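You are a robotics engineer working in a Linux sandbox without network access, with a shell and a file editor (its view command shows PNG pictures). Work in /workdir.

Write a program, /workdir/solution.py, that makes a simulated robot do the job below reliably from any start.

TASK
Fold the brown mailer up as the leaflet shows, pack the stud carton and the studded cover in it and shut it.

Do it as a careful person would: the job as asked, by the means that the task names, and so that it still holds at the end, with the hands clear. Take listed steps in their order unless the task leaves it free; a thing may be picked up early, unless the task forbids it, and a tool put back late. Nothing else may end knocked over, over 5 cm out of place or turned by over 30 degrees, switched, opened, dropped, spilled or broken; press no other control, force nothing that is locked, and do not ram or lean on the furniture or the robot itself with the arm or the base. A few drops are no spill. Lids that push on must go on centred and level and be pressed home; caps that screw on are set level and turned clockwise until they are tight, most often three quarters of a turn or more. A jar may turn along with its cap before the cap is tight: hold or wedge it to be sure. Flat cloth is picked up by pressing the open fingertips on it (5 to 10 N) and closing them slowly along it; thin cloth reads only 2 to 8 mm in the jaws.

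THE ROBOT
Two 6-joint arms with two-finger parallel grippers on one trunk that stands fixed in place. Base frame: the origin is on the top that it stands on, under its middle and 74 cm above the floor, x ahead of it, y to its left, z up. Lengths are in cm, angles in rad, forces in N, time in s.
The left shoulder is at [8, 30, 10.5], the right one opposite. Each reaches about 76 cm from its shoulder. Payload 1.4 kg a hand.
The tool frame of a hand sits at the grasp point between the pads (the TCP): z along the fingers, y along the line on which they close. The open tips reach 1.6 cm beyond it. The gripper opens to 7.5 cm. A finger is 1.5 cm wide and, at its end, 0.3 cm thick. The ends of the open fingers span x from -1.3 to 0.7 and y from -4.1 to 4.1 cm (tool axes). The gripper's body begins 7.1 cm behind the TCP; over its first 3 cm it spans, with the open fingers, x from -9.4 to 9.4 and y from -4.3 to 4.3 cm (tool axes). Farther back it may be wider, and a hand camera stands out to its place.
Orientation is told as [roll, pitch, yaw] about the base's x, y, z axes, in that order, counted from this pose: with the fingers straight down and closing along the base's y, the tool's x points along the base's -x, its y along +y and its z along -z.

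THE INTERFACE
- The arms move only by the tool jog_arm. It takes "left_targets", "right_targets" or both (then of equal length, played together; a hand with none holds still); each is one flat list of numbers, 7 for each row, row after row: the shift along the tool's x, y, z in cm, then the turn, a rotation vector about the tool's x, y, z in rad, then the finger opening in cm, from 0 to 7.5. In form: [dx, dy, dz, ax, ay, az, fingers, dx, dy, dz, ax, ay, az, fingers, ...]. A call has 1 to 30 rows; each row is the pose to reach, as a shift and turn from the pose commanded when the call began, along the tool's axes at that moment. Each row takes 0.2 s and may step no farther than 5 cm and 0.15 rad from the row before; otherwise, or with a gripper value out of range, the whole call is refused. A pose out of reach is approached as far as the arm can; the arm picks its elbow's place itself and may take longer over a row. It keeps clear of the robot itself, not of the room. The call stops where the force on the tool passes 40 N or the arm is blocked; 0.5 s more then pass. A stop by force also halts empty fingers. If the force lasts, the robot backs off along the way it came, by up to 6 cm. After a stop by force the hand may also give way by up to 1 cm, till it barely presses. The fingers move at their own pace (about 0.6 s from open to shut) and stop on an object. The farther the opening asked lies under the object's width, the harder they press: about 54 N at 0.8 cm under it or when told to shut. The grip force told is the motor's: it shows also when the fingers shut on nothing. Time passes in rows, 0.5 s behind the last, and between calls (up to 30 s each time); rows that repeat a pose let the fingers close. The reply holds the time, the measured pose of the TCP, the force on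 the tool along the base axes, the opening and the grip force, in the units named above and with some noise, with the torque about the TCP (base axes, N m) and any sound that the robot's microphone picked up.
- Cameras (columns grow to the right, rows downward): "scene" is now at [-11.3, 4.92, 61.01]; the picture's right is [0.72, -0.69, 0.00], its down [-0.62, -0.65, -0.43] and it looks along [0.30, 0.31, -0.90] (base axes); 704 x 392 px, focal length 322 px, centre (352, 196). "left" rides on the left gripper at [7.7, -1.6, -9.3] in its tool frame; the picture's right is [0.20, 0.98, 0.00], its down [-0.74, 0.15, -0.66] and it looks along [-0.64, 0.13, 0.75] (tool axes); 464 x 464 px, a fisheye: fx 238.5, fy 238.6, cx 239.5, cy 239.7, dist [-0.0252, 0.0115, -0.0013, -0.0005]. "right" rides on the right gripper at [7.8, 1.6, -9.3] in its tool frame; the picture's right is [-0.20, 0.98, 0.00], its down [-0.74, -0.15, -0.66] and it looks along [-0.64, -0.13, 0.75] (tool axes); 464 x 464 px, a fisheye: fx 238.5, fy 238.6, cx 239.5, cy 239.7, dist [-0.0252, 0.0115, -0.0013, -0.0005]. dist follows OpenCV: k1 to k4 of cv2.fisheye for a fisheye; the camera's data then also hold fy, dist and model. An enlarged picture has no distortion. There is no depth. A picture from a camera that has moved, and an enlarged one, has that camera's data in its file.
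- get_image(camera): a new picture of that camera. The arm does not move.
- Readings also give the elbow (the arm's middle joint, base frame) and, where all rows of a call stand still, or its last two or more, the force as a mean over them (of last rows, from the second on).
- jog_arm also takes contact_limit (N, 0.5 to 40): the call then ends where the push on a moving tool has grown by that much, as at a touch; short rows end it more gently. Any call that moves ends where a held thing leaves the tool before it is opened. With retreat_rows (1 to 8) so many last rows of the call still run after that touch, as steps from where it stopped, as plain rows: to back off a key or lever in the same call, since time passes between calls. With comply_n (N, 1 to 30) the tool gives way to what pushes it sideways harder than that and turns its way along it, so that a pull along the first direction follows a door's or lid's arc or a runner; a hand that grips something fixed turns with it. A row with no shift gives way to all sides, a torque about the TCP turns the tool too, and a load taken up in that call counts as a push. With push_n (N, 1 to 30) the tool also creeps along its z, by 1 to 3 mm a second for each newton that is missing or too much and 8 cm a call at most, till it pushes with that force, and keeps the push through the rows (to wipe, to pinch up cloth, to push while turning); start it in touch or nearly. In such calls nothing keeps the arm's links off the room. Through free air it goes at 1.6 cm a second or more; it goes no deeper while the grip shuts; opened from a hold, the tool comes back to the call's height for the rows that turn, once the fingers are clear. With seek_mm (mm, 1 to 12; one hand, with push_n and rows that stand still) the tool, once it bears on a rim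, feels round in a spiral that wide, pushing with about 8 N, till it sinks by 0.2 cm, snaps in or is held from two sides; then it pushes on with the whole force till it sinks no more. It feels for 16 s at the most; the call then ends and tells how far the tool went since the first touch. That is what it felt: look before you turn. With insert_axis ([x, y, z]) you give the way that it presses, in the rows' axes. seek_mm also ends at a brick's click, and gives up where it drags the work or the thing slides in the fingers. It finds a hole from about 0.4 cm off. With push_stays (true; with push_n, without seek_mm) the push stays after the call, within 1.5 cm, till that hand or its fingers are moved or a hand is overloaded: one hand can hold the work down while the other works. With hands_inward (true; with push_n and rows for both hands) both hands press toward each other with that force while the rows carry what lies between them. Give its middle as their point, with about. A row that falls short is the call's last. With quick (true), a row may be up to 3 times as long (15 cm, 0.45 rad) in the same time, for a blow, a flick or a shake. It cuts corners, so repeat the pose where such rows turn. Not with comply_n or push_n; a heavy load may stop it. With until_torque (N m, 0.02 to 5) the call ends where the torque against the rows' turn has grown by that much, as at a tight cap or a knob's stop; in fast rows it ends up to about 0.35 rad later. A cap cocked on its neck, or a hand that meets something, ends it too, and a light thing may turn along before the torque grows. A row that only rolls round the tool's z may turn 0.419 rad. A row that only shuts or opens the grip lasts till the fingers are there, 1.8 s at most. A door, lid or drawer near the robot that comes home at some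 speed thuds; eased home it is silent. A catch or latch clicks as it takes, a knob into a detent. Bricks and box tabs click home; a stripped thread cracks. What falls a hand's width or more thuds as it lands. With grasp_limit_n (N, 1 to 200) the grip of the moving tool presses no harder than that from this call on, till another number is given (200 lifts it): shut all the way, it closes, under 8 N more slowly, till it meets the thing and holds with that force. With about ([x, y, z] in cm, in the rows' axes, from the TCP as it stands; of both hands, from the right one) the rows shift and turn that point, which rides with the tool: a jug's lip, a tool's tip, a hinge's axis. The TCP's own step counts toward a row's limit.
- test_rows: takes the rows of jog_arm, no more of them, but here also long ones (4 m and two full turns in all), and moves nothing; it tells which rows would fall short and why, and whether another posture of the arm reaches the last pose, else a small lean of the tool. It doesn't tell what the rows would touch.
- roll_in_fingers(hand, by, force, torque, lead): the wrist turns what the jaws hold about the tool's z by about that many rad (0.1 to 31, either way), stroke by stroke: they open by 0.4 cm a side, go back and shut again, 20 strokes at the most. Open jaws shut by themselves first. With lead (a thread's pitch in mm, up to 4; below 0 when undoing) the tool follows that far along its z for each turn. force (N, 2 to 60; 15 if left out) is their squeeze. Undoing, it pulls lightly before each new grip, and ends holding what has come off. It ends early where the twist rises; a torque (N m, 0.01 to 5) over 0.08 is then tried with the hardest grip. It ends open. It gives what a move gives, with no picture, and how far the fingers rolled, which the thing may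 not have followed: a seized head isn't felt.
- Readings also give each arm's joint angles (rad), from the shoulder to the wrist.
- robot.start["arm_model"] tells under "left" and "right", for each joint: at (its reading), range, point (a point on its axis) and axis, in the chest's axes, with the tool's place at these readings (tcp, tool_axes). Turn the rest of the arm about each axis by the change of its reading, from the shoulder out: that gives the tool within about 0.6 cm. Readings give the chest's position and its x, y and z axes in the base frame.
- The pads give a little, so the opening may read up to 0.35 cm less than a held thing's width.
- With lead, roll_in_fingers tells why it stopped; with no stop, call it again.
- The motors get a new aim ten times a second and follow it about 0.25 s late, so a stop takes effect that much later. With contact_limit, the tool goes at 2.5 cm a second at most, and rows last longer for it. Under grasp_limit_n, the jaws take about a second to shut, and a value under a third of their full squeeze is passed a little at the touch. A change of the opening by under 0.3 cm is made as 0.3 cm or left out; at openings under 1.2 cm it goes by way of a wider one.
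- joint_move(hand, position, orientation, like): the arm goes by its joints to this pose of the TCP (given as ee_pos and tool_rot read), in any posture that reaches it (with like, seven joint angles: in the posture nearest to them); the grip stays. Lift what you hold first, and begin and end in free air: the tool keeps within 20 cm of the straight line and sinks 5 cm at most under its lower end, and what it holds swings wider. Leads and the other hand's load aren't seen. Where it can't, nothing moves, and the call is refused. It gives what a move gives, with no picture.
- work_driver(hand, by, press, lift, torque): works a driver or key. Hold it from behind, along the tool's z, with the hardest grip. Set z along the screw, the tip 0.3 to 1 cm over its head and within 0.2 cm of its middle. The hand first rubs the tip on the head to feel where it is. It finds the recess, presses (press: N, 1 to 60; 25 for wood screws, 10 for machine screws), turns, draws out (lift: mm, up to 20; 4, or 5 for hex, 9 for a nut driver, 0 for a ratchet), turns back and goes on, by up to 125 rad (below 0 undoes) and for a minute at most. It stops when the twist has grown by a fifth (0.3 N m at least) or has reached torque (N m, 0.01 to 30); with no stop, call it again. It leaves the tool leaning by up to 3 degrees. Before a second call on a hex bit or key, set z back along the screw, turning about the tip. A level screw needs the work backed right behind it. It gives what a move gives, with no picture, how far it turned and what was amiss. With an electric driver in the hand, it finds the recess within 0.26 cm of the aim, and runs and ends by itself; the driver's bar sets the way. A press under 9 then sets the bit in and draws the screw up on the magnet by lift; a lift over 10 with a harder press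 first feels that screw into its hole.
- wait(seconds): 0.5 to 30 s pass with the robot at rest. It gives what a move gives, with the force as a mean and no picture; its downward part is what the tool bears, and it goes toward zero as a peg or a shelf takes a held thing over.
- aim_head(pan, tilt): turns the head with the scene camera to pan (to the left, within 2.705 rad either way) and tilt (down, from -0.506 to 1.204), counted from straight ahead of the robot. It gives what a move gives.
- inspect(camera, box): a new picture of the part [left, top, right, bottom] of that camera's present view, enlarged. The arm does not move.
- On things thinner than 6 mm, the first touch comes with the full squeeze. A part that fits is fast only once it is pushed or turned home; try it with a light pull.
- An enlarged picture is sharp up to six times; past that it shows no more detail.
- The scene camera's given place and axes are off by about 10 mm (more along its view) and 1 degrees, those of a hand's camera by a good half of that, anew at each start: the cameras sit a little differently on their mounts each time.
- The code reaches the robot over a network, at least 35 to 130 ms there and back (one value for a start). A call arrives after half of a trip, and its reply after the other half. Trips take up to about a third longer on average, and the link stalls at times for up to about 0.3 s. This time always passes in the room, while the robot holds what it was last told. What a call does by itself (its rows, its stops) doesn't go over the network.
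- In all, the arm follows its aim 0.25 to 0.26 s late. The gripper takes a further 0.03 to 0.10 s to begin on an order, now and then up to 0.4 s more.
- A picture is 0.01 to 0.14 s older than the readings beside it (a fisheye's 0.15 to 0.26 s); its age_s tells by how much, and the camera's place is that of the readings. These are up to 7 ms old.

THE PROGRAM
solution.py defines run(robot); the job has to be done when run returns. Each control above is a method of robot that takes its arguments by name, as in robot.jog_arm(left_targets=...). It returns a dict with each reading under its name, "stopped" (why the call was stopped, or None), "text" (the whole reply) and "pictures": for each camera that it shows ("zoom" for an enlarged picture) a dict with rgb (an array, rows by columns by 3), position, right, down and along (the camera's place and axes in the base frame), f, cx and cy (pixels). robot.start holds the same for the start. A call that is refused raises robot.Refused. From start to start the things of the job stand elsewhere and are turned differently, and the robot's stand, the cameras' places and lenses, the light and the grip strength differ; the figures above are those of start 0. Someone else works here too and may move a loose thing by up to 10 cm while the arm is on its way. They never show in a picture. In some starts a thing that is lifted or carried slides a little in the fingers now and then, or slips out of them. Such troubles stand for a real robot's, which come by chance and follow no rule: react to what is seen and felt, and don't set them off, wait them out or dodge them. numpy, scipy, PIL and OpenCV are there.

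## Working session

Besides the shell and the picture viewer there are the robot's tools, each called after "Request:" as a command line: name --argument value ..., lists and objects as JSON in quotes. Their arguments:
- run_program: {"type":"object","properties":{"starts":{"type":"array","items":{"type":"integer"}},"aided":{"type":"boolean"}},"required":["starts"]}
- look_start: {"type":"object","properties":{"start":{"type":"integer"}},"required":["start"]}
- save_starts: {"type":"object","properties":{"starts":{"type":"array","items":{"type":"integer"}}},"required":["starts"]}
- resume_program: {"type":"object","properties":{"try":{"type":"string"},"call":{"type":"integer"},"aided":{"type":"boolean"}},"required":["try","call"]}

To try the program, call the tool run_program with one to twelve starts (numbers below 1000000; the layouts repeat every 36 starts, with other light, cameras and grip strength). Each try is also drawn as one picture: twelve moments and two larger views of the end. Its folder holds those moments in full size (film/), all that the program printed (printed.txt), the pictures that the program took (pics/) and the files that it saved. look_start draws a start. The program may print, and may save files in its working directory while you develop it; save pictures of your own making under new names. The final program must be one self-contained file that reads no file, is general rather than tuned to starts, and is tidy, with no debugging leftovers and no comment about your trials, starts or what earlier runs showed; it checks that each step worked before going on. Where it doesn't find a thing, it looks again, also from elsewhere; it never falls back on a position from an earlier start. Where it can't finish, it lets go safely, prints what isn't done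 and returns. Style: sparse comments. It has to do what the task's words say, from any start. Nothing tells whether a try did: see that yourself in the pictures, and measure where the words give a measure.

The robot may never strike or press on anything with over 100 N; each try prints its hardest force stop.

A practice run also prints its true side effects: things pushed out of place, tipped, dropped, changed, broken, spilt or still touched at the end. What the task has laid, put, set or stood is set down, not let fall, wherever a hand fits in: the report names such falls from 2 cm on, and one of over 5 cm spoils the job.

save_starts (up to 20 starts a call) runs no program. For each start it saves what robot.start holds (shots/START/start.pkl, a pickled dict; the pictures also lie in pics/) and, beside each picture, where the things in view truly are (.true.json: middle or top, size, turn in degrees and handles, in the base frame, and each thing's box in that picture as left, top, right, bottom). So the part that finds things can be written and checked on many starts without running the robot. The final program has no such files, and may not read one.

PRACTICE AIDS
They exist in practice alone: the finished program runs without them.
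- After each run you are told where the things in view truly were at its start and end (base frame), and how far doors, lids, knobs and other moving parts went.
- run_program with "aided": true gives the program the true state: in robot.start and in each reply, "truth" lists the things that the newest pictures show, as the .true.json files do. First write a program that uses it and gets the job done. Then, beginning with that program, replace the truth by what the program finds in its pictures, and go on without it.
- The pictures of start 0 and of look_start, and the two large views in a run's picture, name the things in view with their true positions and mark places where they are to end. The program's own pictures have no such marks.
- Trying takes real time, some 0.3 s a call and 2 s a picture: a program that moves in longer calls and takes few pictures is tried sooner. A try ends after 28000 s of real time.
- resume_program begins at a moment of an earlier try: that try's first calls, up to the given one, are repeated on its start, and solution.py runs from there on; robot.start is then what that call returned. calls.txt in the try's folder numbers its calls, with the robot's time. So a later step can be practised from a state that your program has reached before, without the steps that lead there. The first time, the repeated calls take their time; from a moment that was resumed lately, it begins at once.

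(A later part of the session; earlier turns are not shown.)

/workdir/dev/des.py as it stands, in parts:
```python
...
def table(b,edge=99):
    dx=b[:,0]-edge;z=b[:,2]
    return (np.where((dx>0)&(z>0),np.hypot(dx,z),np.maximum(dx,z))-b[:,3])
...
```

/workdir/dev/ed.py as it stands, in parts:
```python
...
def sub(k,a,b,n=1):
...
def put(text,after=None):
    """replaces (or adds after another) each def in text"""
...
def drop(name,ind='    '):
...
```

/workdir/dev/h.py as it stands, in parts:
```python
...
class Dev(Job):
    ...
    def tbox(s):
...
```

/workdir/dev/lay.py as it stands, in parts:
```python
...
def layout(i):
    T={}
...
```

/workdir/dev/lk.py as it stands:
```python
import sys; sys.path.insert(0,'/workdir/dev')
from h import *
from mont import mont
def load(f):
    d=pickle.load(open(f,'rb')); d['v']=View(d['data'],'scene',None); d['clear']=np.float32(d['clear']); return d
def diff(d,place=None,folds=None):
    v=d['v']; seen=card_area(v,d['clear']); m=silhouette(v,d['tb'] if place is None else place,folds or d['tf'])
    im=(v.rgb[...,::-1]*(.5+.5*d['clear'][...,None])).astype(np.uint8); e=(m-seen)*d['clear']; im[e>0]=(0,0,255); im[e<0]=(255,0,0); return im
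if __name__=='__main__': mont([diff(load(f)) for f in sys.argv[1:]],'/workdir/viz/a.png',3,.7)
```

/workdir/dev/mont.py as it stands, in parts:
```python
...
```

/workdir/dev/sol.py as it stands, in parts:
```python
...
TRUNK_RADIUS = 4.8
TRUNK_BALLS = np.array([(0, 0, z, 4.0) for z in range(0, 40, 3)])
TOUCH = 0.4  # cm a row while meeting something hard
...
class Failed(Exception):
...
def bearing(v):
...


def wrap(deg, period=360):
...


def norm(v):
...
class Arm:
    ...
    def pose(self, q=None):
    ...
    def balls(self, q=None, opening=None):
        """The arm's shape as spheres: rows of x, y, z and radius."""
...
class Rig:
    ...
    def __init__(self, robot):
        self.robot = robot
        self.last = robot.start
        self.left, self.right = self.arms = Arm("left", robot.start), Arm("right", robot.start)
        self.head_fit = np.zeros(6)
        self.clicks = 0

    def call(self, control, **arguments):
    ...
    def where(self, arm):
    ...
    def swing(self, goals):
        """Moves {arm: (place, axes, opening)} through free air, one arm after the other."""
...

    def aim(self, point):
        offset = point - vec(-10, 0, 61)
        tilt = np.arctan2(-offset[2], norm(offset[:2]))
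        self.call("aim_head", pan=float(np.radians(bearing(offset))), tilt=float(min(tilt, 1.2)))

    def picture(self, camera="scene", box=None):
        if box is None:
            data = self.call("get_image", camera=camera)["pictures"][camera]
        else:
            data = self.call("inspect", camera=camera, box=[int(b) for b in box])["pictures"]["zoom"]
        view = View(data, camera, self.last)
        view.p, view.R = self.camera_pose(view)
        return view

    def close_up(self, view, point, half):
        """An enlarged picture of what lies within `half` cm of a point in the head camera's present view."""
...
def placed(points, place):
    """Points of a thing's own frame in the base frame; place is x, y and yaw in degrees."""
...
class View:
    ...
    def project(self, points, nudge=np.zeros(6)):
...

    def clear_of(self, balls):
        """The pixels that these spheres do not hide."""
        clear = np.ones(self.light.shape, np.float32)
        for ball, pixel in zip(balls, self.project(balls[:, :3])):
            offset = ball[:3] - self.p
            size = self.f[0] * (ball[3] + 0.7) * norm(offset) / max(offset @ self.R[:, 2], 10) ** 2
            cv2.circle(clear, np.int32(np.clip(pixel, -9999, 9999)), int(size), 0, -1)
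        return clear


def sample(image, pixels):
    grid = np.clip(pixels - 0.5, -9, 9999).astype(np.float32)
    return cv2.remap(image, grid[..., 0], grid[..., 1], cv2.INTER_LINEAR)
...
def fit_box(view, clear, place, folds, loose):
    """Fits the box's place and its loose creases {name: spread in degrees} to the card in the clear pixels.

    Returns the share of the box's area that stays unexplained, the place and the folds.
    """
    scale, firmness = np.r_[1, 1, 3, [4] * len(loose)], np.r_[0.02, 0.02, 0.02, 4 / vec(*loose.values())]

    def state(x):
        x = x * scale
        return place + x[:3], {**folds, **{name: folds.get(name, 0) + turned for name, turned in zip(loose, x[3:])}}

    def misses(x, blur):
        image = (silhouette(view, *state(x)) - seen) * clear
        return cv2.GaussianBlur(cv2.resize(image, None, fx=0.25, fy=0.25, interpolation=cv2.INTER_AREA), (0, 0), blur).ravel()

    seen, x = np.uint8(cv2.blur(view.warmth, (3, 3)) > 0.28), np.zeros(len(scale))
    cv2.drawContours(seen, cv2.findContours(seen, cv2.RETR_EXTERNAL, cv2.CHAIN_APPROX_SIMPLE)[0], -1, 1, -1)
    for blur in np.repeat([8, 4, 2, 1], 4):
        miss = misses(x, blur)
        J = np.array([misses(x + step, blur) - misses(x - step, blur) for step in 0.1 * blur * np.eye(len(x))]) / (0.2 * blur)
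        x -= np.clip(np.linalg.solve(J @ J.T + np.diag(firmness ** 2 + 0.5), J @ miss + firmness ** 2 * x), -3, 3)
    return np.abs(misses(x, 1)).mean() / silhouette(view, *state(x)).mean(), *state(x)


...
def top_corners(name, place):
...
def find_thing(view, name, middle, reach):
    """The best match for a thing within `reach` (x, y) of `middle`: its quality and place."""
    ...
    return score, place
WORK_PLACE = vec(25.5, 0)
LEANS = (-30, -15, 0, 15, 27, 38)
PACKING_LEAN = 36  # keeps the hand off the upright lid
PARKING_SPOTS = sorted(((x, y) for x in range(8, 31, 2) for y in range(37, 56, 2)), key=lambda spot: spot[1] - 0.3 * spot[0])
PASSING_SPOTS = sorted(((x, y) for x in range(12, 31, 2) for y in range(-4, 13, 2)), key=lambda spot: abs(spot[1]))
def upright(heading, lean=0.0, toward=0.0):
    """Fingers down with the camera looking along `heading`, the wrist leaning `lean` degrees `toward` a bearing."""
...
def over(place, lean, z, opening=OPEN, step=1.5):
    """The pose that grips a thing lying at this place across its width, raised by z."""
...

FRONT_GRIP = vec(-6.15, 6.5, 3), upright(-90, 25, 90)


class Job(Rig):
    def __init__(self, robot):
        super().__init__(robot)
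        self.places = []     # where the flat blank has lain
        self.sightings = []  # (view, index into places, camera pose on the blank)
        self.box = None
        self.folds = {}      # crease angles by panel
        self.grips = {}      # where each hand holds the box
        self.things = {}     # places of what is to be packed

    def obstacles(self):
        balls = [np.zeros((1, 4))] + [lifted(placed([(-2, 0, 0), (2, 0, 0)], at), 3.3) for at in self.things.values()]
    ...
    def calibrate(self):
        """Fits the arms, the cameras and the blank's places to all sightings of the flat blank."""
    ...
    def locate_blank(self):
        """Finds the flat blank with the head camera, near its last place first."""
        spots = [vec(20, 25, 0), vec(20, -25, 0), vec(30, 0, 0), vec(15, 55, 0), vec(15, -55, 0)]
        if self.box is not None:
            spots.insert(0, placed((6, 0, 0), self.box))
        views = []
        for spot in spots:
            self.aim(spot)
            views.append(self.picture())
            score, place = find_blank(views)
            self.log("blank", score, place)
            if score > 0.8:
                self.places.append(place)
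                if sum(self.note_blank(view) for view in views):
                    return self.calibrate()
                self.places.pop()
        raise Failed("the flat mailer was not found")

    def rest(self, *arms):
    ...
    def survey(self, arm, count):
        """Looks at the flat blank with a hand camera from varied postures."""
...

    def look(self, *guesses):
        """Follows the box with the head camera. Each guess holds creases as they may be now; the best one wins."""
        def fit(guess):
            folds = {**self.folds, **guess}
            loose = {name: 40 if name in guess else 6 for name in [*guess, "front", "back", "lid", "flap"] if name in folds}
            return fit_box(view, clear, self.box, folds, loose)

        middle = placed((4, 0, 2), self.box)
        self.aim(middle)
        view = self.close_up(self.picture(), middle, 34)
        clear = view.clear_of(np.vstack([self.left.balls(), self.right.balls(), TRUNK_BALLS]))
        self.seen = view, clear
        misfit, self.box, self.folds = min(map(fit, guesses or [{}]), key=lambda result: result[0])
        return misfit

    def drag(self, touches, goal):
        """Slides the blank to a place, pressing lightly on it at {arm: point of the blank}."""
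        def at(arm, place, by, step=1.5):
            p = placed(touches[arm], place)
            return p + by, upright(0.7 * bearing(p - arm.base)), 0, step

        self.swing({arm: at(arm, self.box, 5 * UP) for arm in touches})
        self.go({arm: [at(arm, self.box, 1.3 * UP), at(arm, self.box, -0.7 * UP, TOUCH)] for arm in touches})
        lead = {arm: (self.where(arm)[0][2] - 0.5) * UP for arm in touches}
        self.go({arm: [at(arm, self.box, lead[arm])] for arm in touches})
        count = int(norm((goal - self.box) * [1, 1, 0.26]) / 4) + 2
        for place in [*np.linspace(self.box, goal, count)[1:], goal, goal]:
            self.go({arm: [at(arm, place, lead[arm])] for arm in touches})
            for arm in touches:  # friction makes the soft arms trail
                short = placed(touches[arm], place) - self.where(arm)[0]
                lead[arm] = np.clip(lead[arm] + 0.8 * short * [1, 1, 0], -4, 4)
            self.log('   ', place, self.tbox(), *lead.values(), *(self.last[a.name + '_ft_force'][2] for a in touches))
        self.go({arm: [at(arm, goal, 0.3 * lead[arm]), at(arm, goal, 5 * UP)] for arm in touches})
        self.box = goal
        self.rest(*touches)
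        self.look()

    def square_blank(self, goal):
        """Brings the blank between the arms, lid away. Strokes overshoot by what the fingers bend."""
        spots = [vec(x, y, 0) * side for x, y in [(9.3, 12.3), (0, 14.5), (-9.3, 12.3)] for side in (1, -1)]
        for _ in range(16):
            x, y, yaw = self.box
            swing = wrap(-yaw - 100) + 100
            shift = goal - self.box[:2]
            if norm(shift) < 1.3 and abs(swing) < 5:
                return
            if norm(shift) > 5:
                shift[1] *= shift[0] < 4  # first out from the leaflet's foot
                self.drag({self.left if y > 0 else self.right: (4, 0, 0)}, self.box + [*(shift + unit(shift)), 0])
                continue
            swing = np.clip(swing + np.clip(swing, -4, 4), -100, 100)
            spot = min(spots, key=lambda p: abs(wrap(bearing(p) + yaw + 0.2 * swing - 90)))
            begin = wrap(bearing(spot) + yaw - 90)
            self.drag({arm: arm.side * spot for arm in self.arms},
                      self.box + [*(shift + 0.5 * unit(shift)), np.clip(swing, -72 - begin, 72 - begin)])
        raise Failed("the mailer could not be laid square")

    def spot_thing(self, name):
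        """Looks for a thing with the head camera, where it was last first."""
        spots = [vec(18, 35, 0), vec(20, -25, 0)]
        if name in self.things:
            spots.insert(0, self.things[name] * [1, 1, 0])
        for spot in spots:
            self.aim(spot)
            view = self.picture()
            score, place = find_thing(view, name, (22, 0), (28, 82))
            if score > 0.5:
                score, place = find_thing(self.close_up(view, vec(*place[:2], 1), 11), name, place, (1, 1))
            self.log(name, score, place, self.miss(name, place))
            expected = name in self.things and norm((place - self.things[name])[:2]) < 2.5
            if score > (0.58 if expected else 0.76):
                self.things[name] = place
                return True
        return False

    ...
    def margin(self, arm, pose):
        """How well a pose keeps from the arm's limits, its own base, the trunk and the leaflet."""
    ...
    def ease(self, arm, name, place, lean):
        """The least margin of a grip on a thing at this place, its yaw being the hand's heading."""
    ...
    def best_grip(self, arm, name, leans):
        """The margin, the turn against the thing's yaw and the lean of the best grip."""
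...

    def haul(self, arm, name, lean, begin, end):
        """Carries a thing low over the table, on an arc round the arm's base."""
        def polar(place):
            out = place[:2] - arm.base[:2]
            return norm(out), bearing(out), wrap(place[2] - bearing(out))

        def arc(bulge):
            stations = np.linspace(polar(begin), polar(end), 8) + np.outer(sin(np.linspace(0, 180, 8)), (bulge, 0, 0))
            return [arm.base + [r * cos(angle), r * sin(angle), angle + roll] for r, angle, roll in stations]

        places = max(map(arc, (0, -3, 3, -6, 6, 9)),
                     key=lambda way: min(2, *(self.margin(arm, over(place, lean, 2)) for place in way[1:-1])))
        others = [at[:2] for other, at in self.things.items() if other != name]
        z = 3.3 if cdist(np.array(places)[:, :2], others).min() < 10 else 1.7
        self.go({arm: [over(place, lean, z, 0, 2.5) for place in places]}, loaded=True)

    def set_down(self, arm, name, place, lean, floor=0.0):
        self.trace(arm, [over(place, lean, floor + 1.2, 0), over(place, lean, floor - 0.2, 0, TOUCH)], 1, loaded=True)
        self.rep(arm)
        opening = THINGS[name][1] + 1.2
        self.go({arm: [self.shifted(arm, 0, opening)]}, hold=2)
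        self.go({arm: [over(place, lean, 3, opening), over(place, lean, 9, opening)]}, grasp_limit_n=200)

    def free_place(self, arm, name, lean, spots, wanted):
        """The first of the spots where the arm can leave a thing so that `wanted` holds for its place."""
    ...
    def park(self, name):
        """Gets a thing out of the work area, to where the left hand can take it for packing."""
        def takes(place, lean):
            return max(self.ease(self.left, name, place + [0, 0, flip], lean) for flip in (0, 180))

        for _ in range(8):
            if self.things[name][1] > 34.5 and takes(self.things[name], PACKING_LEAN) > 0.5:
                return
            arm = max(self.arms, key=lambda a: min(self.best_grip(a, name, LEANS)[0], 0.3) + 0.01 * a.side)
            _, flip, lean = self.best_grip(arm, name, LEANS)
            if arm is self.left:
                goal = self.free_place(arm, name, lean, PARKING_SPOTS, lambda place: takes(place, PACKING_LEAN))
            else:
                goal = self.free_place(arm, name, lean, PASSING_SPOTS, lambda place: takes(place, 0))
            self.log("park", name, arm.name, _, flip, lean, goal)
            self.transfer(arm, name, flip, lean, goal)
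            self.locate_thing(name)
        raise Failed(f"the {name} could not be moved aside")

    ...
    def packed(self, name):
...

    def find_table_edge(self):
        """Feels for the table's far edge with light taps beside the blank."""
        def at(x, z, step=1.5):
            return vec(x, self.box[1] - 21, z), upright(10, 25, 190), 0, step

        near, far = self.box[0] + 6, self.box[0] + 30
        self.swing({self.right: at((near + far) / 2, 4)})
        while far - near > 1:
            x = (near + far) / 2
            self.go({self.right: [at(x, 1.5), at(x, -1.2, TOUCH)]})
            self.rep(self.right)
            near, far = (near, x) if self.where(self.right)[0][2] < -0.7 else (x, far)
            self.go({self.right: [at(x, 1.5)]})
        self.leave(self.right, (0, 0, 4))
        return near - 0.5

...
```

```bash
cd /workdir; python3 - <<'E'
import sys; sys.path.insert(0,'dev')
from ed import *
# masks
sub('10',"TRUNK_BALLS = np.array([(0, 0, z, 4.0) for z in range(0, 40, 3)])","FOOT_BALLS = np.array([(0, 0, 0, 4.0), (-3, 0, 0, 3.5), *((6, y, 1, 4) for y in (-37, -30, -23, 23, 30, 37))])")
put('''
    def clear_of(self, balls):
        """The pixels that show neither these spheres nor what stands behind the robot."""
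        columns, rows = np.meshgrid(*map(np.arange, self.rgb.shape[1::-1]))
        rays = np.dstack([(np.dstack([columns, rows]) - self.centre) / self.f, np.ones(rows.shape)]) @ self.R.T
        clear = np.float32(self.p[0] - rays[..., 0] * self.p[2] / rays[..., 2] > -6)
        for ball, pixel in zip(balls, self.project(balls[:, :3])):
            offset = ball[:3] - self.p
            size = self.f[0] * (ball[3] + 0.7) * norm(offset) / max(offset @ self.R[:, 2], 10) ** 2
            cv2.circle(clear, np.int32(np.clip(pixel, -9999, 9999)), int(size), 0, -1)
        return clear
''')
put('''
def card_area(view):
    seen = np.uint8(cv2.blur(view.warmth, (3, 3)) > 0.28)
    return cv2.drawContours(seen, cv2.findContours(seen, cv2.RETR_EXTERNAL, cv2.CHAIN_APPROX_SIMPLE)[0], -1, 1, -1)
''')
sub('25',"""    seen, x = np.uint8(cv2.blur(view.warmth, (3, 3)) > 0.28), np.zeros(len(scale))
    cv2.drawContours(seen, cv2.findContours(seen, cv2.RETR_EXTERNAL, cv2.CHAIN_APPROX_SIMPLE)[0], -1, 1, -1)
""","    seen, x = card_area(view), np.zeros(len(scale))\n")
sub('dev/lk.py',"card_area(v,d['clear'])","card_area(v)")
put('''
    def aim(self, point):
        """Turns the head to a point and returns its new view."""
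        offset = point - vec(-10, 0, 61)
        tilt = np.arctan2(-offset[2], norm(offset[:2]))
        self.call("aim_head", pan=float(np.radians(bearing(offset))), tilt=float(min(tilt, 1.2)))
        self.gaze, self.overview = point, self.picture()
        return self.overview

    def close_up(self, point, half):
        """An enlarged picture by the head camera of what lies within `half` cm of a point."""
        view = self.overview
        pixel, size = view.project(point), view.f[0] * half / ((point - view.p) @ view.R[:, 2])
        return self.picture(box=np.clip([pixel - size, pixel + size], 0, view.rgb.shape[1::-1]).ravel())
''')
sub('10',"        self.head_fit = np.zeros(6)\n","        self.head_fit = np.zeros(6)\n        self.gaze = self.overview = None\n")
sub('40',"""            self.aim(spot)
            views.append(self.picture())""","            views.append(self.aim(spot))")
sub('45',"""            self.aim(spot)
            view = self.picture()
            score, place = find_thing(view, name, (22, 0), (28, 82))""","            score, place = find_thing(self.aim(spot), name, (22, 0), (28, 82))")
sub('45',"self.close_up(view, vec","self.close_up(vec")
E
grep -n "lid\b.*LOOK\|LOOK" runs/063_start13/log.txt | cut -c1-200; sed -n '/MARK parked/,/MARK \[/p' runs/063_start13/log.txt | cut -c1-170 | head -50
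```

```text
18:[83] LOOK 0.094 err [0.13 0.13 0.02] moved [ 0.15  0.16 -0.42]  0.2s
29:[101] LOOK 0.027 err [-0.02  0.15 -0.08] moved [ -4.48  -4.65 -34.08]  0.2s
34:[113] LOOK 0.025 err [-0.02  0.09  0.29] moved [-2.02  0.14 -0.63]  0.2s
43:[130] LOOK 0.021 err [-0.04  0.12 -0.35] moved [ -1.84  -2.06 -21.44]  0.2s
53:[149] LOOK 0.028 err [-0.1   0.12  0.51] moved [ -0.37  -0.61 -30.49]  0.2s
58:[163] LOOK 0.030 err [-0.09  0.07  0.31] moved [ 0.11 -0.43 -4.69]  0.2s
70:[235] LOOK 0.031 err [-0.04  0.18  0.52] moved [-0.27 -0.28  0.01]  0.2s
78:[252] LOOK 0.034 err [-0.05  0.24 -0.06] moved [0.39 0.44 0.94]  0.4s
91:[273] LOOK 0.019 err [0.1  0.16 0.03] moved [ -2.4    2.36 -13.97] FW=83/79 BW=80/79 0.5s
94:[279] LOOK 0.022 err [0.39 0.25 2.  ] moved [ 0.99 -0.75  1.  ] FW=90/89 BW=77/75 0.3s
99:[294] LOOK 0.020 err [0.16 0.09 0.06] moved [ 0.66 -0.01  1.06] FW=90/80 BW=73/71 0.3s
102:[300] LOOK 0.082 err [0.04 0.1  0.43] moved [ 0.74 -0.2  -1.57] FW=90/89 BW=72/71 0.3s
107:[312] LOOK 0.084 err [0.08 0.11 0.75] moved [ 0.14 -0.09 -0.69] FW=90/89 BW=72/71 0.3s
124:[339] LOOK 0.019 err [0.   0.32 0.26] moved [ 0.5   0.22 -0.74] FW=90/88 BW=89/88 0.2s
144:[373] LOOK 0.111 err [-0.04 -0.72  3.14] moved [-3.24  0.98 24.14] FW=90/90 BW=88/88 0.3s
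158:[419] LOOK 0.405 err [ -0.66  -0.87 -32.88] moved [ -2.23 -22.55  28.98] FW=92/90 BW=84/91 0.3s
[80] MARK parked t=121 box [ 21.8   1.4 169. ]  
[83] LOOK 0.094 err [0.13 0.13 0.02] moved [ 0.15  0.16 -0.42]  0.2s
[88]     [ 22.6    1.24 182.85] [ 22.4   1.  175. ] [-1.12  0.28 -0.34] [ 1.1   0.3  -0.32] 6.0 4.0
[89]     [ 23.27   0.95 196.68] [  22.5    0.7 -173. ] [-1.68  0.5  -0.34] [ 1.28  0.32 -0.32] 6.1 1.5
[90]     [ 23.94   0.67 210.51] [  22.3    0.4 -163. ] [-1.74  0.52 -0.34] [ 1.2   0.19 -0.32] 7.4 2.0
[91]     [ 24.62   0.38 224.34] [  21.8   -0.3 -155. ] [-1.5   0.06 -0.34] [ 0.86  0.13 -0.32] 5.7 -0.1
[92]     [ 25.29   0.09 238.17] [  21.5   -1.2 -149. ] [-1.24 -1.28 -0.34] [ 0.65  0.22 -0.32] 5.0 -0.6
[93]     [ 25.96  -0.2  252.  ] [  21.2   -3.9 -142. ] [-0.42 -1.89 -0.34] [ 0.1   0.07 -0.32] 2.3 -2.2
[94]     [ 25.96  -0.2  252.  ] [  21.3   -4.8 -142. ] [ 0.11 -1.75 -0.34] [ 0.18  0.23 -0.32] 0.8 -0.8
[95]     [ 25.96  -0.2  252.  ] [  21.4   -5.  -142. ] [ 0.42 -1.46 -0.34] [ 0.02  0.18 -0.32] 3.8 -1.1
   [96] TIGHT arms 3.9 trunk 3.7
   [97] TIGHT arms 3.4 trunk 5.1
[101] LOOK 0.027 err [-0.02  0.15 -0.08] moved [ -4.48  -4.65 -34.08]  0.2s
[105]     [ 23.99  -4.85 217.92] [  22.5   -5.  -142. ] [ 0.67  0.28 -0.2 ] 2.3
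[106]     [ 26.5   -4.85 217.92] [  24.3   -4.9 -143. ] [ 0.9  0.4 -0.2] 2.3
[107]     [ 26.5   -4.85 217.92] [  24.5   -4.9 -143. ] [ 0.8   0.49 -0.2 ] 1.6
[108]     [ 26.5   -4.85 217.92] [  24.5   -4.9 -143. ] [ 0.67  0.45 -0.2 ] 0.7
[113] LOOK 0.025 err [-0.02  0.09  0.29] moved [-2.02  0.14 -0.63]  0.2s
[118]     [ 24.71  -3.67 231.65] [  24.7   -4.4 -136. ] [-1.1   0.41 -0.29] [ 1.18  0.47 -0.42] 4.7 2.7
[119]     [ 24.93  -2.63 246.01] [  24.9   -3.4 -122. ] [-1.62  0.84 -0.29] [ 1.26  0.44 -0.42] 6.0 1.6
[120]     [ 25.16  -1.59 260.37] [  24.7   -2.5 -111. ] [-1.79  0.92 -0.29] [ 0.93  0.34 -0.42] 3.8 1.8
[121]     [ 25.38  -0.55 274.73] [  24.1   -1.7 -103. ] [-1.52  0.41 -0.29] [ 0.61  0.21 -0.42] 4.2 0.2
[122]     [ 25.61   0.49 289.09] [ 23.8  -1.2 -94. ] [-0.96 -0.71 -0.29] [ 0.36  0.28 -0.42] 3.0 -0.3
[123]     [ 25.61   0.49 289.09] [ 23.8  -1.4 -93. ] [-0.43 -1.52 -0.29] [ 0.02  0.28 -0.42] 3.7 2.2
[124]     [ 25.61   0.49 289.09] [ 23.8  -1.7 -93. ] [ 0.08 -2.01 -0.29] [-0.25  0.21 -0.42] 2.7 2.4
   [126] TIGHT arms 3.8 trunk 3.9
[130] LOOK 0.021 err [-0.04  0.12 -0.35] moved [ -1.84  -2.06 -21.44]  0.2s
[135]     [ 24.06  -1.3  281.42] [ 24.3  -1.8 -84. ] [-0.69  0.64 -0.34] [ 0.5  -0.25 -0.21] 3.5 2.6
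[136]     [ 24.36  -1.03 295.18] [ 24.8  -1.5 -71. ] [-1.07  0.86 -0.34] [ 0.64 -0.35 -0.21] 3.8 2.2
[137]     [ 24.66  -0.76 308.94] [ 25.   -1.2 -60. ] [-1.25  1.08 -0.34] [ 0.62 -0.01 -0.21] 4.5 2.4
[138]     [ 24.97  -0.48 322.71] [ 25.2  -0.9 -52. ] [-1.51  1.1  -0.34] [ 0.85  0.15 -0.21] 5.2 1.7
[139]     [ 25.27  -0.21 336.47] [ 25.1  -0.6 -42. ] [-1.87  1.05 -0.34] [ 0.75  0.2  -0.21] 6.7 0.6
[140]     [ 25.57   0.06 350.24] [ 24.9  -0.6 -32. ] [-1.73  0.9  -0.34] [ 0.5   0.12 -0.21] 4.7 0.0
[141]     [ 25.87   0.34 364.  ] [ 25.6  -0.4 -27. ] [-1.12  0.6  -0.34] [ 0.34  0.24 -0.21] 4.9 -0.1
[142]     [ 25.87   0.34 364.  ] [ 25.6  -0.4 -27. ] [-0.59  0.17 -0.34] [ 0.19  0.28 -0.21] 1.0 0.6
[143]     [ 25.87   0.34 364.  ] [ 25.6  -0.4 -27. ] [-0.12 -0.21 -0.34] [ 0.03  0.29 -0.21] 1.3 3.7
[149] LOOK 0.028 err [-0.1   0.12  0.51] moved [ -0.37  -0.61 -30.49]  0.2s
[154]     [ 25.5    0.11 348.76] [ 25.8  -0.3 -18. ] [-1.15  0.05 -0.35] [ 0.82  0.44 -0.4 ] 6.3 1.4
[155]     [ 25.5   0.5 364. ] [25.8  0.  -1. ] [-1.63  0.32 -0.35] [ 0.65  0.22 -0.4 ] 7.2 0.5
[156]     [ 25.5   0.5 364. ] [25.7  0.  -1. ] [-1.82  0.67 -0.35] [ 0.43  0.03 -0.4 ] 9.2 2.4
[157]     [ 25.5   0.5 364. ] [25.7  0.  -1. ] [-1.98  1.   -0.35] [ 0.21 -0.11 -0.4 ] 7.8 3.8
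[163] LOOK 0.030 err [-0.09  0.07  0.31] moved [ 0.11 -0.43 -4.69]  0.2s
[165] blank 1.101978063583374 [26.  0.  0.]
[209] MARK [25.67  0.12 -0.5 ] 26 1.05 t=313 box [25.7  0.  -1. ]  
```

```bash
cd /workdir; python3 - <<'E'
import sys; sys.path.insert(0,'dev')
from ed import *
sub('40',"WORK_PLACE = vec(25.5, 0)","WORK_PLACE = vec(25.5, -2.5)")
sub('40',"PARKING_SPOTS = sorted(((x, y) for x in range(8, 31, 2) for y in range(37, 56, 2)), key=lambda spot: spot[1] - 0.3 * spot[0])",
 "PARKING_SPOTS = sorted(((x, y) for x in range(8, 33) for y in range(31, 56, 2)),\n                       key=lambda spot: abs(spot[1] - 37) - 0.3 * spot[0])")
sub('40','''FRONT_GRIP = vec(-6.15, 6.5, 3), upright(-90, 25, 90)
''','''def apart(a, b):
    """How far two places of the box differ, in cm at its ends."""
    return max(norm((a - b)[:2]), abs(wrap(a[2] - b[2])) / 4)


FRONT_GRIP = vec(-6.15, 6.5, 3.3), upright(-90, 25, 90)
SIDE_GRIP = vec(-2.1, 10.5, 4), upright(0, 47, 180)
''')
sub('40','''        self.things = {}     # places of what is to be packed
''','''        self.things = {}     # places of what is to be packed
        self.table = vec(34, 31)  # how far ahead and to the left things may be put or carried
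''')
put('''
    def look(self, *guesses):
        """Follows the box with the head camera. Each guess holds creases as they may be now; the best one wins."""
        def fit(guess, spin):
            folds = {**self.folds, **guess}
            loose = {name: 6 for name in ("front", "back", "lid", "flap") if name in folds} | dict.fromkeys(guess, 40)
            return fit_box(view, clear, self.box + spin * UP, folds, loose)

        middle = placed((4, 0, 2), self.box)
        if norm(middle - self.gaze) > 12:
            self.aim(middle)
        view = self.close_up(middle, 34)
        clear = view.clear_of(np.vstack([self.left.balls(), self.right.balls(), FOOT_BALLS]))
        self.seen = view, clear
        fits = []
        for spin in (0, 40, -40, 80, -80):
            fits += [fit(guess, spin) for guess in guesses or [{}]]
            misfit, place, folds = min(fits, key=lambda result: result[0])
            if misfit < 0.1:
                break
        self.box, self.folds = vec(*place[:2], wrap(place[2])), folds
        for arm in self.grips:
            self.note_grip(arm)
        return misfit

    def note_grip(self, arm):
        (p, R), mirror = arm.pose(), np.diag([1.0, arm.side, 1.0])
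        back = mirror @ rz(-self.box[2])
        self.grips[arm] = back @ (p - self.box * [1, 1, 0]), back @ R @ mirror

    def unmoved(self):
        """Looks whether the box still lies where it was."""
        before = self.box, self.folds
        self.look()
        if apart(self.box, before[0]) > 1.1:
            return False
        self.box, self.folds = before
        return True

    def measure(self, count):
        """Calibrates both arms on the flat blank."""
        for _ in range(3):
            self.locate_blank()
            kept = len(self.sightings)
            for arm in self.arms:
                self.survey(arm, count)
            if self.unmoved():
                return self.calibrate()
            del self.sightings[kept:]
        raise Failed("the mailer does not stay in its place")

    def drag(self, touches, goal):
        """Slides the blank to a place, pressing lightly on it at {arm: point of the blank}."""
        def at(arm, place, by, step=1.5):
            p = placed(touches[arm], place)
            return p + by, upright(0.7 * bearing(p - arm.base)), 0, step

        self.swing({arm: at(arm, self.box, 5 * UP) for arm in touches})
        self.go({arm: [at(arm, self.box, 1.3 * UP), at(arm, self.box, -0.7 * UP, TOUCH)] for arm in touches})
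        lead = {arm: (self.where(arm)[0][2] - 0.85) * UP for arm in touches}
        count = int(norm((goal - self.box) * [1, 1, 0.26]) / 4) + 2
        for place in [*np.linspace(self.box, goal, count)[1:], goal]:
            self.go({arm: [at(arm, place, lead[arm])] for arm in touches})
            for arm in touches:  # friction makes the soft arms trail
                short = placed(touches[arm], place) - self.where(arm)[0]
                lead[arm] = np.clip(lead[arm] + 0.8 * short * [1, 1, 0], -4, 4)
            self.log('   ', place, self.tbox(), *lead.values(), *(self.last[a.name + '_ft_force'][2] for a in touches))
        self.go({arm: [at(arm, goal, 0.3 * lead[arm]), at(arm, goal, 5 * UP)] for arm in touches})
        self.box = 0.25 * self.box + 0.75 * goal
        self.rest(*touches)
        self.look()
''',after='survey')
sub('40',"swing + np.clip(swing, -4, 4)","1.1 * swing + np.clip(swing, -3, 3)")
# parking
sub('45',"""            if self.things[name][1] > 34.5 and takes(self.things[name], PACKING_LEAN) > 0.5:""",
"""            if top_corners(name, self.things[name])[:, 1].min() > 25 and takes(self.things[name], PACKING_LEAN) > 0.3:""")
sub('45',"goal = self.free_place(arm, name, lean, PARKING_SPOTS, lambda","spots = [spot for spot in PARKING_SPOTS if spot[1] <= self.table[1]]\n                goal = self.free_place(arm, name, lean, spots, lambda")
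put('''
    def haul(self, arm, name, lean, begin, end):
        """Carries a thing low over the table, on an arc round the arm's base."""
        def polar(place):
            out = place[:2] - arm.base[:2]
            return norm(out), bearing(out), wrap(place[2] - bearing(out))

        def arc(bulge):
            stations = np.linspace(polar(begin), polar(end), 8) + np.outer(sin(np.linspace(0, 180, 8)), (bulge, 0, 0))
            return [arm.base + [r * cos(angle), r * sin(angle), angle + roll] for r, angle, roll in stations]

        def safety(place):
            return min(2, self.margin(arm, over(place, lean, 2)), *(2 + 0.3 * (self.table - place[:2] - (2, 0))))

        places = max(map(arc, (0, -3, 3, -6, 6, -9, 9)), key=lambda way: min(map(safety, way[1:-1])))
        others = [at[:2] for other, at in self.things.items() if other != name]
        z = 3.3 if cdist(np.array(places)[:, :2], others).min() < 10 else 1.7
        self.go({arm: [over(place, lean, z, 0, 2.5) for place in places]}, loaded=True)
''')
E
cat > dev/t_park.py <<'E'
import sys; sys.path.insert(0,'/workdir/dev')
from lay import *
S0=pickle.load(open('/workdir/shots/0/start.pkl','rb'))
class Rb: start=S0
class P(Job):
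    def log(s,*a): s.out.append(f'{a[1][:3]} {a[2][0]} m{a[3]:.1f} l{a[5]} ->{a[6]}')
    def locate_thing(s,n): pass
    def go(s,w,**k):
        (a,way),=w.items(); pts=np.array([x[0] for x in way]); s.out.append(f'(max {pts[:,0].max():.0f},{pts[:,1].max():.0f} m{min(s.margin(a,x) for x in way):.1f})')
    def transfer(s,arm,n,flip,lean,goal,gate=None): s.haul(arm,n,lean,s.things[n]+[0,0,flip],goal); s.things[n]=goal+np.random.normal(0,[.3,.3,2])
for i in (map(int,sys.argv[1:]) if sys.argv[1:] else range(36)):
    j=P(Rb); j.out=[]; j.box,c,v,_=layout(i); j.things=dict(carton=c,cover=v); j.table[1]=max(31,c[1],v[1]); t=time.time()
    try:
        for n in sorted(THINGS,key=lambda n:-j.things[n][1]): j.park(n)
        j.box=vec(28,-4,0)
        for n in THINGS:
            m,f,l=j.best_grip(j.left,n,[36]); j.out.append(f'P{m:.1f}'); j.haul(j.left,n,36,j.things[n]+[0,0,f],vec(28,14.5,0)); j.things[n]=vec(28,-8,0)
    except Failed as e: j.out.append('FAILED '+str(e))
    print(i,*j.out,'%.0fs'%(time.time()-t))
E
timeout 550 python3 dev/t_park.py
```

```text
0 P0.8 (max 31,47 m1.9) P1.1 (max 32,54 m2.2) 0s
1 FAILED there is no free place for the carton 5s
2 car l m3.1 l-15 ->[ 32.  31. 120.] (max 32,31 m3.4) cov l m3.8 l15 ->[21. 31. 45.] (max 28,31 m2.9) P2.2 (max 32,31 m3.9) P0.6 (max 28,31 m1.1) 2s
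3 car l m3.2 l-15 ->[  32.   35. -105.] (max 32,36 m3.2) cov l m3.9 l0 ->[22. 35. 60.] (max 25,35 m3.3) P2.7 (max 32,35 m3.9) P3.0 (max 29,36 m3.4) 2s
4 P2.3 (max 31,38 m2.7) P1.1 (max 30,48 m1.5) 0s
5 cov l m4.0 l0 ->[ 32.  31. -60.] (max 34,31 m3.9) car l m4.0 l0 ->[21. 31. 45.] (max 24,31 m3.5) P1.1 (max 28,31 m1.2) P3.6 (max 32,31 m3.9) 2s
6 cov l m3.3 l-15 ->[ 32.  31. 120.] (max 32,31 m3.7) FAILED there is no free place for the carton 11s
7 car l m3.2 l-30 ->[ 32.  31. 120.] (max 32,31 m2.5) cov l m2.3 l-15 ->[21. 31. 45.] (max 22,31 m2.4) P1.7 (max 32,32 m3.9) P1.2 (max 28,31 m1.6) 2s
8 P3.1 (max 31,58 m3.9) P2.3 (max 32,47 m2.8) 0s
9 FAILED there is no free place for the cover 7s
10 P-0.0 (max 32,35 m1.2) P3.6 (max 31,45 m3.8) 0s
11 cov l m2.5 l-15 ->[ 32.  31. 120.] (max 32,31 m2.8) car l m4.0 l0 ->[21. 31. 45.] (max 31,31 m3.9) P1.0 (max 28,31 m1.2) P3.6 (max 32,31 m3.9) 2s
12 cov l m4.0 l0 ->[32. 41. 90.] (max 32,43 m3.8) P3.5 (max 31,71 m3.8) P3.6 (max 32,41 m3.8) 1s
13 cov l m2.8 l-15 ->[32. 37. 90.] (max 32,37 m3.1) P1.9 (max 32,61 m2.2) P3.6 (max 32,37 m3.9) 1s
14 car l m4.0 l0 ->[32. 31. 60.] (max 32,31 m3.8) cov l m3.7 l27 ->[21. 31. 45.] (max 31,31 m1.7) P1.7 (max 32,31 m3.9) P1.0 (max 28,31 m1.5) 2s
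15 car l m2.8 l-30 ->[ 32.  31. 120.] (max 32,31 m3.7) cov l m4.0 l0 ->[21. 31. 45.] (max 35,31 m3.9) P2.4 (max 32,31 m3.9) P0.4 (max 28,31 m0.9) 2s
16 car l m1.9 l-15 ->[ 32.  31. 120.] (max 32,31 m2.2) cov l m4.0 l0 ->[21. 31. 45.] (max 27,31 m3.8) P2.7 (max 32,31 m3.9) P0.8 (max 28,31 m1.1) 2s
17 cov l m3.9 l0 ->[32. 31. 60.] (max 32,31 m3.8) car l m3.8 l15 ->[21. 31. 45.] (max 31,31 m2.9) P1.0 (max 28,31 m1.2) P3.6 (max 32,30 m3.9) 2s
18 cov l m4.0 l0 ->[26. 31. 45.] (max 26,31 m2.3) P1.3 (max 36,32 m2.8) P3.6 (max 29,31 m3.8) 1s
19 P3.6 (max 31,51 m2.4) P3.6 (max 32,62 m3.9) 0s
20 car l m4.0 l0 ->[32. 31. 60.] (max 32,31 m3.9) cov l m1.4 l-30 ->[ 22.  31. 105.] (max 22,31 m2.2) P3.6 (max 33,31 m3.9) P1.5 (max 30,32 m1.9) 2s
21 P1.7 (max 31,66 m2.1) P3.6 (max 32,55 m2.9) 0s
22 car l m4.0 l0 ->[32. 31. 60.] (max 32,31 m3.9) cov l m1.8 l27 ->[21. 31. 45.] (max 30,31 m1.6) P1.6 (max 32,31 m3.9) P0.9 (max 28,31 m1.4) 2s
23 P3.6 (max 33,61 m3.9) P3.6 (max 30,64 m3.9) 0s
24 car l m3.9 l0 ->[32. 31. 60.] (max 32,31 m4.0) cov r m0.6 l-30 ->[ 14.   0. -60.] (max 14,0 m0.8) FAILED there is no free place for the cover 12s
25 cov l m-0.5 l27 ->[ 32.  43. -45.] (max 32,55 m-0.7) P3.6 (max 29,33 m3.9) P3.6 (max 32,43 m2.6) 3s
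26 FAILED there is no free place for the cover 7s
27 car l m4.0 l0 ->[32. 31. 60.] (max 34,31 m4.0) cov l m3.1 l-15 ->[21. 31. 45.] (max 21,31 m3.8) P2.1 (max 32,31 m3.8) P0.8 (max 28,30 m1.3) 2s
28 car l m4.0 l0 ->[32. 31. 60.] (max 32,31 m3.9) cov l m3.7 l15 ->[21. 31. 45.] (max 29,31 m2.9) P1.8 (max 32,31 m3.9) P0.7 (max 28,31 m1.1) 2s
29 cov l m4.0 l0 ->[ 32.  31. -60.] (max 32,31 m3.8) car l m4.0 l0 ->[21. 31. 45.] (max 31,31 m3.9) P0.9 (max 28,31 m1.1) P3.6 (max 32,31 m3.9) 2s
30 P3.6 (max 32,60 m3.7) P3.6 (max 36,64 m3.6) 0s
31 P1.7 (max 31,49 m2.3) P3.0 (max 30,45 m2.2) 0s
32 P3.6 (max 31,57 m3.1) P3.6 (max 31,56 m3.9) 0s
33 cov l m3.9 l0 ->[32. 31. 60.] (max 32,31 m3.9) car l m0.4 l0 ->[22. 31. 45.] (max 25,31 m0.4) P1.7 (max 28,31 m1.9) P3.6 (max 32,31 m3.9) 2s
34 car l m3.0 l-15 ->[ 32.  31. 120.] (max 32,31 m3.8) cov l m1.2 l38 ->[ 21.  31. -75.] (max 28,31 m0.9) P3.0 (max 32,31 m3.9) P1.3 (max 30,31 m1.8) 2s
35 P3.5 (max 31,67 m3.9) P2.6 (max 30,44 m3.1) 0s
```

```bash
cd /workdir; python3 - <<'E'
import sys; sys.path.insert(0,'dev')
from ed import *
drop('find_table_edge')
sub('40',"        self.table = vec(34, 31)  # how far ahead and to the left things may be put or carried\n","        self.table = None    # x of its far edge, y of its left edge\n")
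sub('40',"PARKING_SPOTS = sorted(((x, y) for x in range(8, 33) for y in range(31, 56, 2)),\n                       key=lambda spot: abs(spot[1] - 37) - 0.3 * spot[0])\nPASSING_SPOTS = sorted(((x, y) for x in range(12, 31, 2) for y in range(-4, 13, 2)), key=lambda spot: abs(spot[1]))\n","")
put('''
def footprint(name, place):
    """Points all over a thing's top."""
    return placed(THINGS[name] * [(x, y, 1) for x in np.linspace(-0.5, 0.5, 5) for y in (-0.5, 0, 0.5)], place)
''',after='top_corners')
drop('top_corners','')
sub('45','top_corners','footprint',0)
put('''
    def clearance(self, points):
        """How far each point lies beside all that is on the table."""
        balls = self.obstacles()
        return (cdist(np.array(points)[:, :2], balls[:, :2]) - balls[:, 3]).min(1)

    def feel_edge(self, axis, near, far, lanes):
        """Finds where the table ends along x or y, by light taps in the freest of the lanes."""
        def spot(value, lane):
            return vec(value, lane, 0) if axis == 0 else vec(lane, value, 0)

        lane = max(lanes, key=lambda lane: self.clearance([spot(v, lane) for v in np.linspace(near + 2, far, 9)]).min())
        arm = self.left if spot(near, lane)[1] > 0 else self.right

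        def at(value, z, step=1.5):
            heading = bearing(spot(value, lane) - arm.base)
            return spot(value, lane) + z * UP, upright(heading, 25 * (axis == 0), heading + 180), 0, step

        self.swing({arm: at((near + far) / 2, 5)})
        while far - near > 1:
            value = (near + far) / 2
            if self.clearance([spot(value, lane)])[0] < 1:
                near = value
                continue
            self.go({arm: [at(value, 4), at(value, 1.3), at(value, -1.2, TOUCH)]})
            self.rep(arm)
            near, far = (near, value) if self.where(arm)[0][2] < -0.7 else (value, far)
            self.go({arm: [at(value, 4)]})
        self.rest(arm)
        return near - 0.5
''',after='measure')
put('''
    def grips_on(self, name, arms, leans):
        """The ways to grip a thing, the best first: margin, arm, turn against the thing's yaw, and lean."""
        ways = [(self.ease(arm, name, self.things[name] + flip * UP, lean), arm, flip, lean)
                for arm in arms for flip in (0, 180) for lean in leans]
        return sorted(ways, key=lambda way: 0.01 * abs(way[3]) - min(way[0], 3 if way[1] is self.left else 0.2))
''',after='best_grip')
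drop('best_grip')
put('''
    def readiness(self, name, place, lean=PACKING_LEAN):
        """How well the left hand can take a thing from this place."""
        return max(self.ease(self.left, name, place + flip * UP, lean) for flip in (0, 180))

    def free_place(self, arm, name, lean, least_y):
        """Where this grip can leave a thing for the left hand to take: beyond least_y, or between the arms."""
        handy, then = (vec(30, least_y + 12), PACKING_LEAN) if arm is self.left else (vec(22, 3), 0)
        spots = np.mgrid[9:min(33, self.table[0] - 3):1.5, handy[1] - 9:self.table[1] - 2:1.5].reshape(2, -1).T
        present = self.things.pop(name)
        best = 0, None
        for spot in sorted(spots, key=lambda spot: norm(spot - handy))[:200]:
            for place in (vec(*spot, yaw) for yaw in range(-180, 180, 15)):
                points = footprint(name, place)
                if points[:, 1].min() > handy[1] - 11.5 and self.clearance(points).min() > 2:
                    if (ease := self.ease(arm, name, place, lean)) > max(0.7, best[0]):
                        best = max(best, (min(ease, max(0.1, self.readiness(name, place, then))), place), key=lambda b: b[0])
            if best[0] > 1:
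                break
        self.things[name] = present
        return best[1]

    def shift(self, name, least_y):
        """Moves a thing toward the left side, as far as one hand can."""
        for margin, arm, flip, lean in self.grips_on(name, self.arms, LEANS)[:8]:
            goal = self.free_place(arm, name, lean, least_y) if margin > -1.5 else None
            if goal is not None:
                self.log("park", name, arm.name, margin, flip, lean, goal)
                return self.transfer(arm, name, flip, lean, goal)
        raise Failed(f"there is no way to move the {name}")

    def park(self, name):
        """Gets a thing out of the area where the box is folded."""
        for _ in range(8):
            if footprint(name, self.things[name])[:, 1].min() > WORK_WIDTH:
                return
            self.shift(name, WORK_WIDTH)
            self.locate_thing(name)
        raise Failed(f"the {name} could not be moved aside")

    def pack(self, name, y):
        for _ in range(8):
            self.lay(self.right, vec(28, -4, 0), 4)
            self.locate_thing(name)
            if self.packed(name):
                return
            margin, _, flip, _ = self.grips_on(name, [self.left], [PACKING_LEAN])[0]
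            if margin < 0.2 and norm((self.things[name] - self.box)[:2]) > 12:
                self.shift(name, 14)
                continue
            goal, gate = (placed((0.3, side, 0), self.box) + self.box[2] * UP for side in (y, 18.5))
            self.transfer(self.left, name, flip, PACKING_LEAN, goal, gate)
        raise Failed(f"the {name} could not be packed")
''',after='set_down')
sub('40',"LEANS = ","WORK_WIDTH = 25  # the box is folded to the right of this y\nLEANS = ")
sub('45',"*(2 + 0.3 * (self.table - place[:2] - (2, 0)))","*(1 + 0.3 * (self.table - place[:2]))")
sub('dev/t_park.py',"j.table[1]=max(31,c[1],v[1]);","j.table=vec(35,max(33.5 if i in(14,17,24,34) else 35 if i in(2,15,16,18,28,29,33) else 40,c[1]+3,v[1]+3));")
sub('dev/t_park.py',"            m,f,l=j.best_grip(j.left,n,[36]);","            if j.grips_on(n,[j.left],[36])[0][0]<.2: j.shift(n,14)\n            m,_,f,l=j.grips_on(n,[j.left],[36])[0];")
E
(timeout 550 python3 dev/t_park.py $(seq 0 17) > /tmp/a.txt &  timeout 550 python3 dev/t_park.py $(seq 18 35) > /tmp/b.txt; wait; cat /tmp/a.txt /tmp/b.txt)
```

```text
0 P1.1 (max 31,47 m1.9) P1.4 (max 30,53 m2.0) 0s
1 car l m3.5 l0 ->[ 30.  37. 120.] (max 31,37 m3.5) P2.8 (max 32,37 m3.6) P2.8 (max 28,30 m2.9) 0s
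2 car l m3.1 l-15 ->[ 30.   32.5 120. ] (max 30,32 m3.4) cov l m3.8 l0 ->[ 21.   32.5 -75. ] (max 29,32 m1.5) P2.3 (max 31,32 m3.1) P1.4 (max 30,32 m1.4) 1s
3 cov l m3.9 l0 ->[ 30.  37. -90.] (max 30,37 m3.8) car l m2.7 l0 ->[30. 26. 15.] (max 30,36 m3.5) P3.4 (max 30,26 m3.8) P3.9 (max 30,37 m3.9) 1s
4 P2.6 (max 31,38 m2.7) P1.5 (max 30,48 m1.5) 0s
5 cov l m4.0 l0 ->[30. 37. 75.] (max 34,37 m3.8) car l m4.0 l0 ->[ 21.  37. -90.] (max 26,37 m1.6) P2.0 (max 29,37 m2.1) P4.0 (max 30,38 m3.9) 1s
6 cov l m3.3 l0 ->[30. 37. 75.] (max 30,37 m2.4) car l m2.6 l-30 ->[ 21.  37. 105.] (max 23,37 m2.6) P2.1 (max 29,37 m2.6) P4.0 (max 30,37 m3.9) 1s
7 car l m3.0 l0 ->[30. 37. 75.] (max 30,37 m2.7) cov l m2.4 l-15 ->[21. 37. 90.] (max 23,37 m2.4) P2.2 (max 32,37 m3.9) P2.0 (max 29,37 m2.2) 1s
8 P2.6 (max 31,58 m3.9) P2.7 (max 32,47 m2.8) 0s
9 cov l m3.3 l0 ->[ 18.  37. -45.] (max 25,37 m0.7) P2.0 (max 29,32 m2.8) cov l m2.9 l-30 ->[30. 26. 90.] (max 30,37 m2.9) P3.8 (max 30,26 m3.7) 6s
10 P0.3 (max 32,35 m1.2) P4.0 (max 31,45 m3.8) 0s
11 cov l m2.6 l-15 ->[ 30.  37. 135.] (max 30,37 m2.8) car l m4.0 l0 ->[ 24.  31. -45.] (max 31,31 m4.0) P2.8 (max 30,31 m1.3) P4.0 (max 32,37 m3.9) 1s
12 P3.8 (max 31,71 m3.8) cov l m4.0 l0 ->[30. 26. 15.] (max 30,43 m3.8) P3.9 (max 30,26 m3.8) 1s
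13 P2.2 (max 30,61 m2.2) cov l m2.9 l-15 ->[ 30.  26. -90.] (max 30,37 m2.9) P3.9 (max 30,26 m3.7) 1s
14 car l m3.9 l0 ->[30. 31. 60.] (max 30,31 m3.9) cov l m2.9 l0 ->[ 21.  31. -90.] (max 31,31 m1.1) P2.5 (max 31,31 m3.8) P1.1 (max 28,31 m1.2) 1s
15 car l m3.1 l-30 ->[ 30.   32.5 120. ] (max 30,32 m3.7) cov l m4.0 l0 ->[ 21.   32.5 -75. ] (max 35,32 m1.5) P2.3 (max 31,33 m3.1) P1.5 (max 30,32 m1.4) 1s
16 car l m2.0 l-15 ->[ 30.   32.5 120. ] (max 30,32 m2.2) cov l m4.0 l0 ->[ 21.   32.5 -75. ] (max 27,32 m1.5) P2.0 (max 31,33 m3.2) P1.6 (max 30,33 m1.6) 1s
17 cov l m3.9 l0 ->[30. 31. 60.] (max 30,31 m3.8) car l m3.8 l0 ->[ 21.  31. -90.] (max 31,31 m1.1) P1.0 (max 28,31 m1.0) P4.0 (max 30,31 m3.8) 1s
18 cov l m4.0 l0 ->[  27.    32.5 -105. ] (max 27,32 m3.8) P2.4 (max 36,32 m2.8) P3.9 (max 29,33 m3.9) 0s
19 P4.0 (max 31,51 m2.4) P4.0 (max 30,62 m3.8) 0s
20 car l m4.0 l0 ->[30. 37. 75.] (max 30,37 m3.9) cov l m1.7 l-30 ->[21. 37. 75.] (max 22,37 m1.7) P1.6 (max 31,37 m3.9) P2.4 (max 29,37 m2.6) 1s
21 P2.1 (max 31,66 m2.1) P4.0 (max 32,55 m2.9) 0s
22 car l m3.2 l0 ->[30. 37. 75.] (max 30,37 m3.2) cov l m2.1 l27 ->[21. 37. 75.] (max 30,37 m1.6) P2.8 (max 30,37 m3.8) P1.7 (max 29,37 m1.8) 1s
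23 P4.0 (max 33,61 m3.9) P4.0 (max 30,64 m3.9) 0s
24 car l m3.9 l0 ->[30. 31. 60.] (max 31,31 m4.0) cov r m0.5 l-15 ->[ 22.5   3.  -45. ] (max 22,3 m-0.2) cov l m4.0 l0 ->[  21.   31. -105.] (max 27,31 m0.4) P2.4 (max 31,31 m3.9) P0.3 (max 29,31 m0.5) 3s
25 P3.9 (max 29,33 m3.9) cov l m-0.3 l27 ->[30. 26. 15.] (max 30,51 m-0.7) P3.9 (max 30,26 m3.8) 1s
26 cov l m2.1 l-15 ->[18. 37. 45.] (max 20,37 m1.8) P2.1 (max 29,30 m2.1) cov l m1.9 l-30 ->[30. 26. 90.] (max 30,37 m2.7) P3.8 (max 30,26 m3.8) 5s
27 car l m4.0 l0 ->[30. 37. 75.] (max 34,37 m4.0) cov l m3.3 l-15 ->[ 21.  37. 105.] (max 23,37 m3.8) P2.1 (max 30,37 m3.8) P2.8 (max 29,37 m2.9) 1s
28 car l m3.9 l0 ->[ 30.   32.5 -60. ] (max 30,32 m3.7) cov l m3.7 l0 ->[ 21.   32.5 -75. ] (max 29,32 m1.5) P2.5 (max 31,32 m3.0) P0.9 (max 30,32 m1.0) 1s
29 car l m4.0 l0 ->[16.5 32.5 60. ] (max 31,32 m0.3) car l m2.0 l-15 ->[18.  21.5 60. ] (max 22,33 m0.9) P-21.2 (max 28,22 m-21.2) cov l m4.0 l0 ->[30. 26. 15.] (max 30,30 m4.0) P3.9 (max 30,26 m3.8) 4s
30 P4.0 (max 32,60 m3.7) P3.9 (max 36,64 m3.6) 0s
31 P2.1 (max 31,49 m2.3) P3.4 (max 30,45 m2.2) 0s
32 P4.0 (max 31,57 m3.1) P3.9 (max 31,56 m3.9) 0s
33 cov l m3.9 l0 ->[ 30.   32.5 -60. ] (max 30,32 m3.8) car l m0.4 l0 ->[ 21.   32.5 -90. ] (max 26,32 m0.4) P1.5 (max 28,33 m1.3) P4.0 (max 31,32 m3.4) 1s
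34 car l m3.1 l-15 ->[ 30.  31. 120.] (max 30,31 m3.9) cov r m1.5 l0 ->[ 22.5   3.  165. ] (max 22,3 m0.5) cov l m4.0 l0 ->[ 19.5  31.  -60. ] (max 26,31 m1.1) P2.2 (max 30,31 m3.3) cov l m2.7 l-15 ->[ 30.  26. -90.] (max 30,31 m2.8) P3.9 (max 30,25 m3.9) 9s
35 P3.8 (max 31,67 m3.9) P2.9 (max 30,44 m3.1) 0s
```

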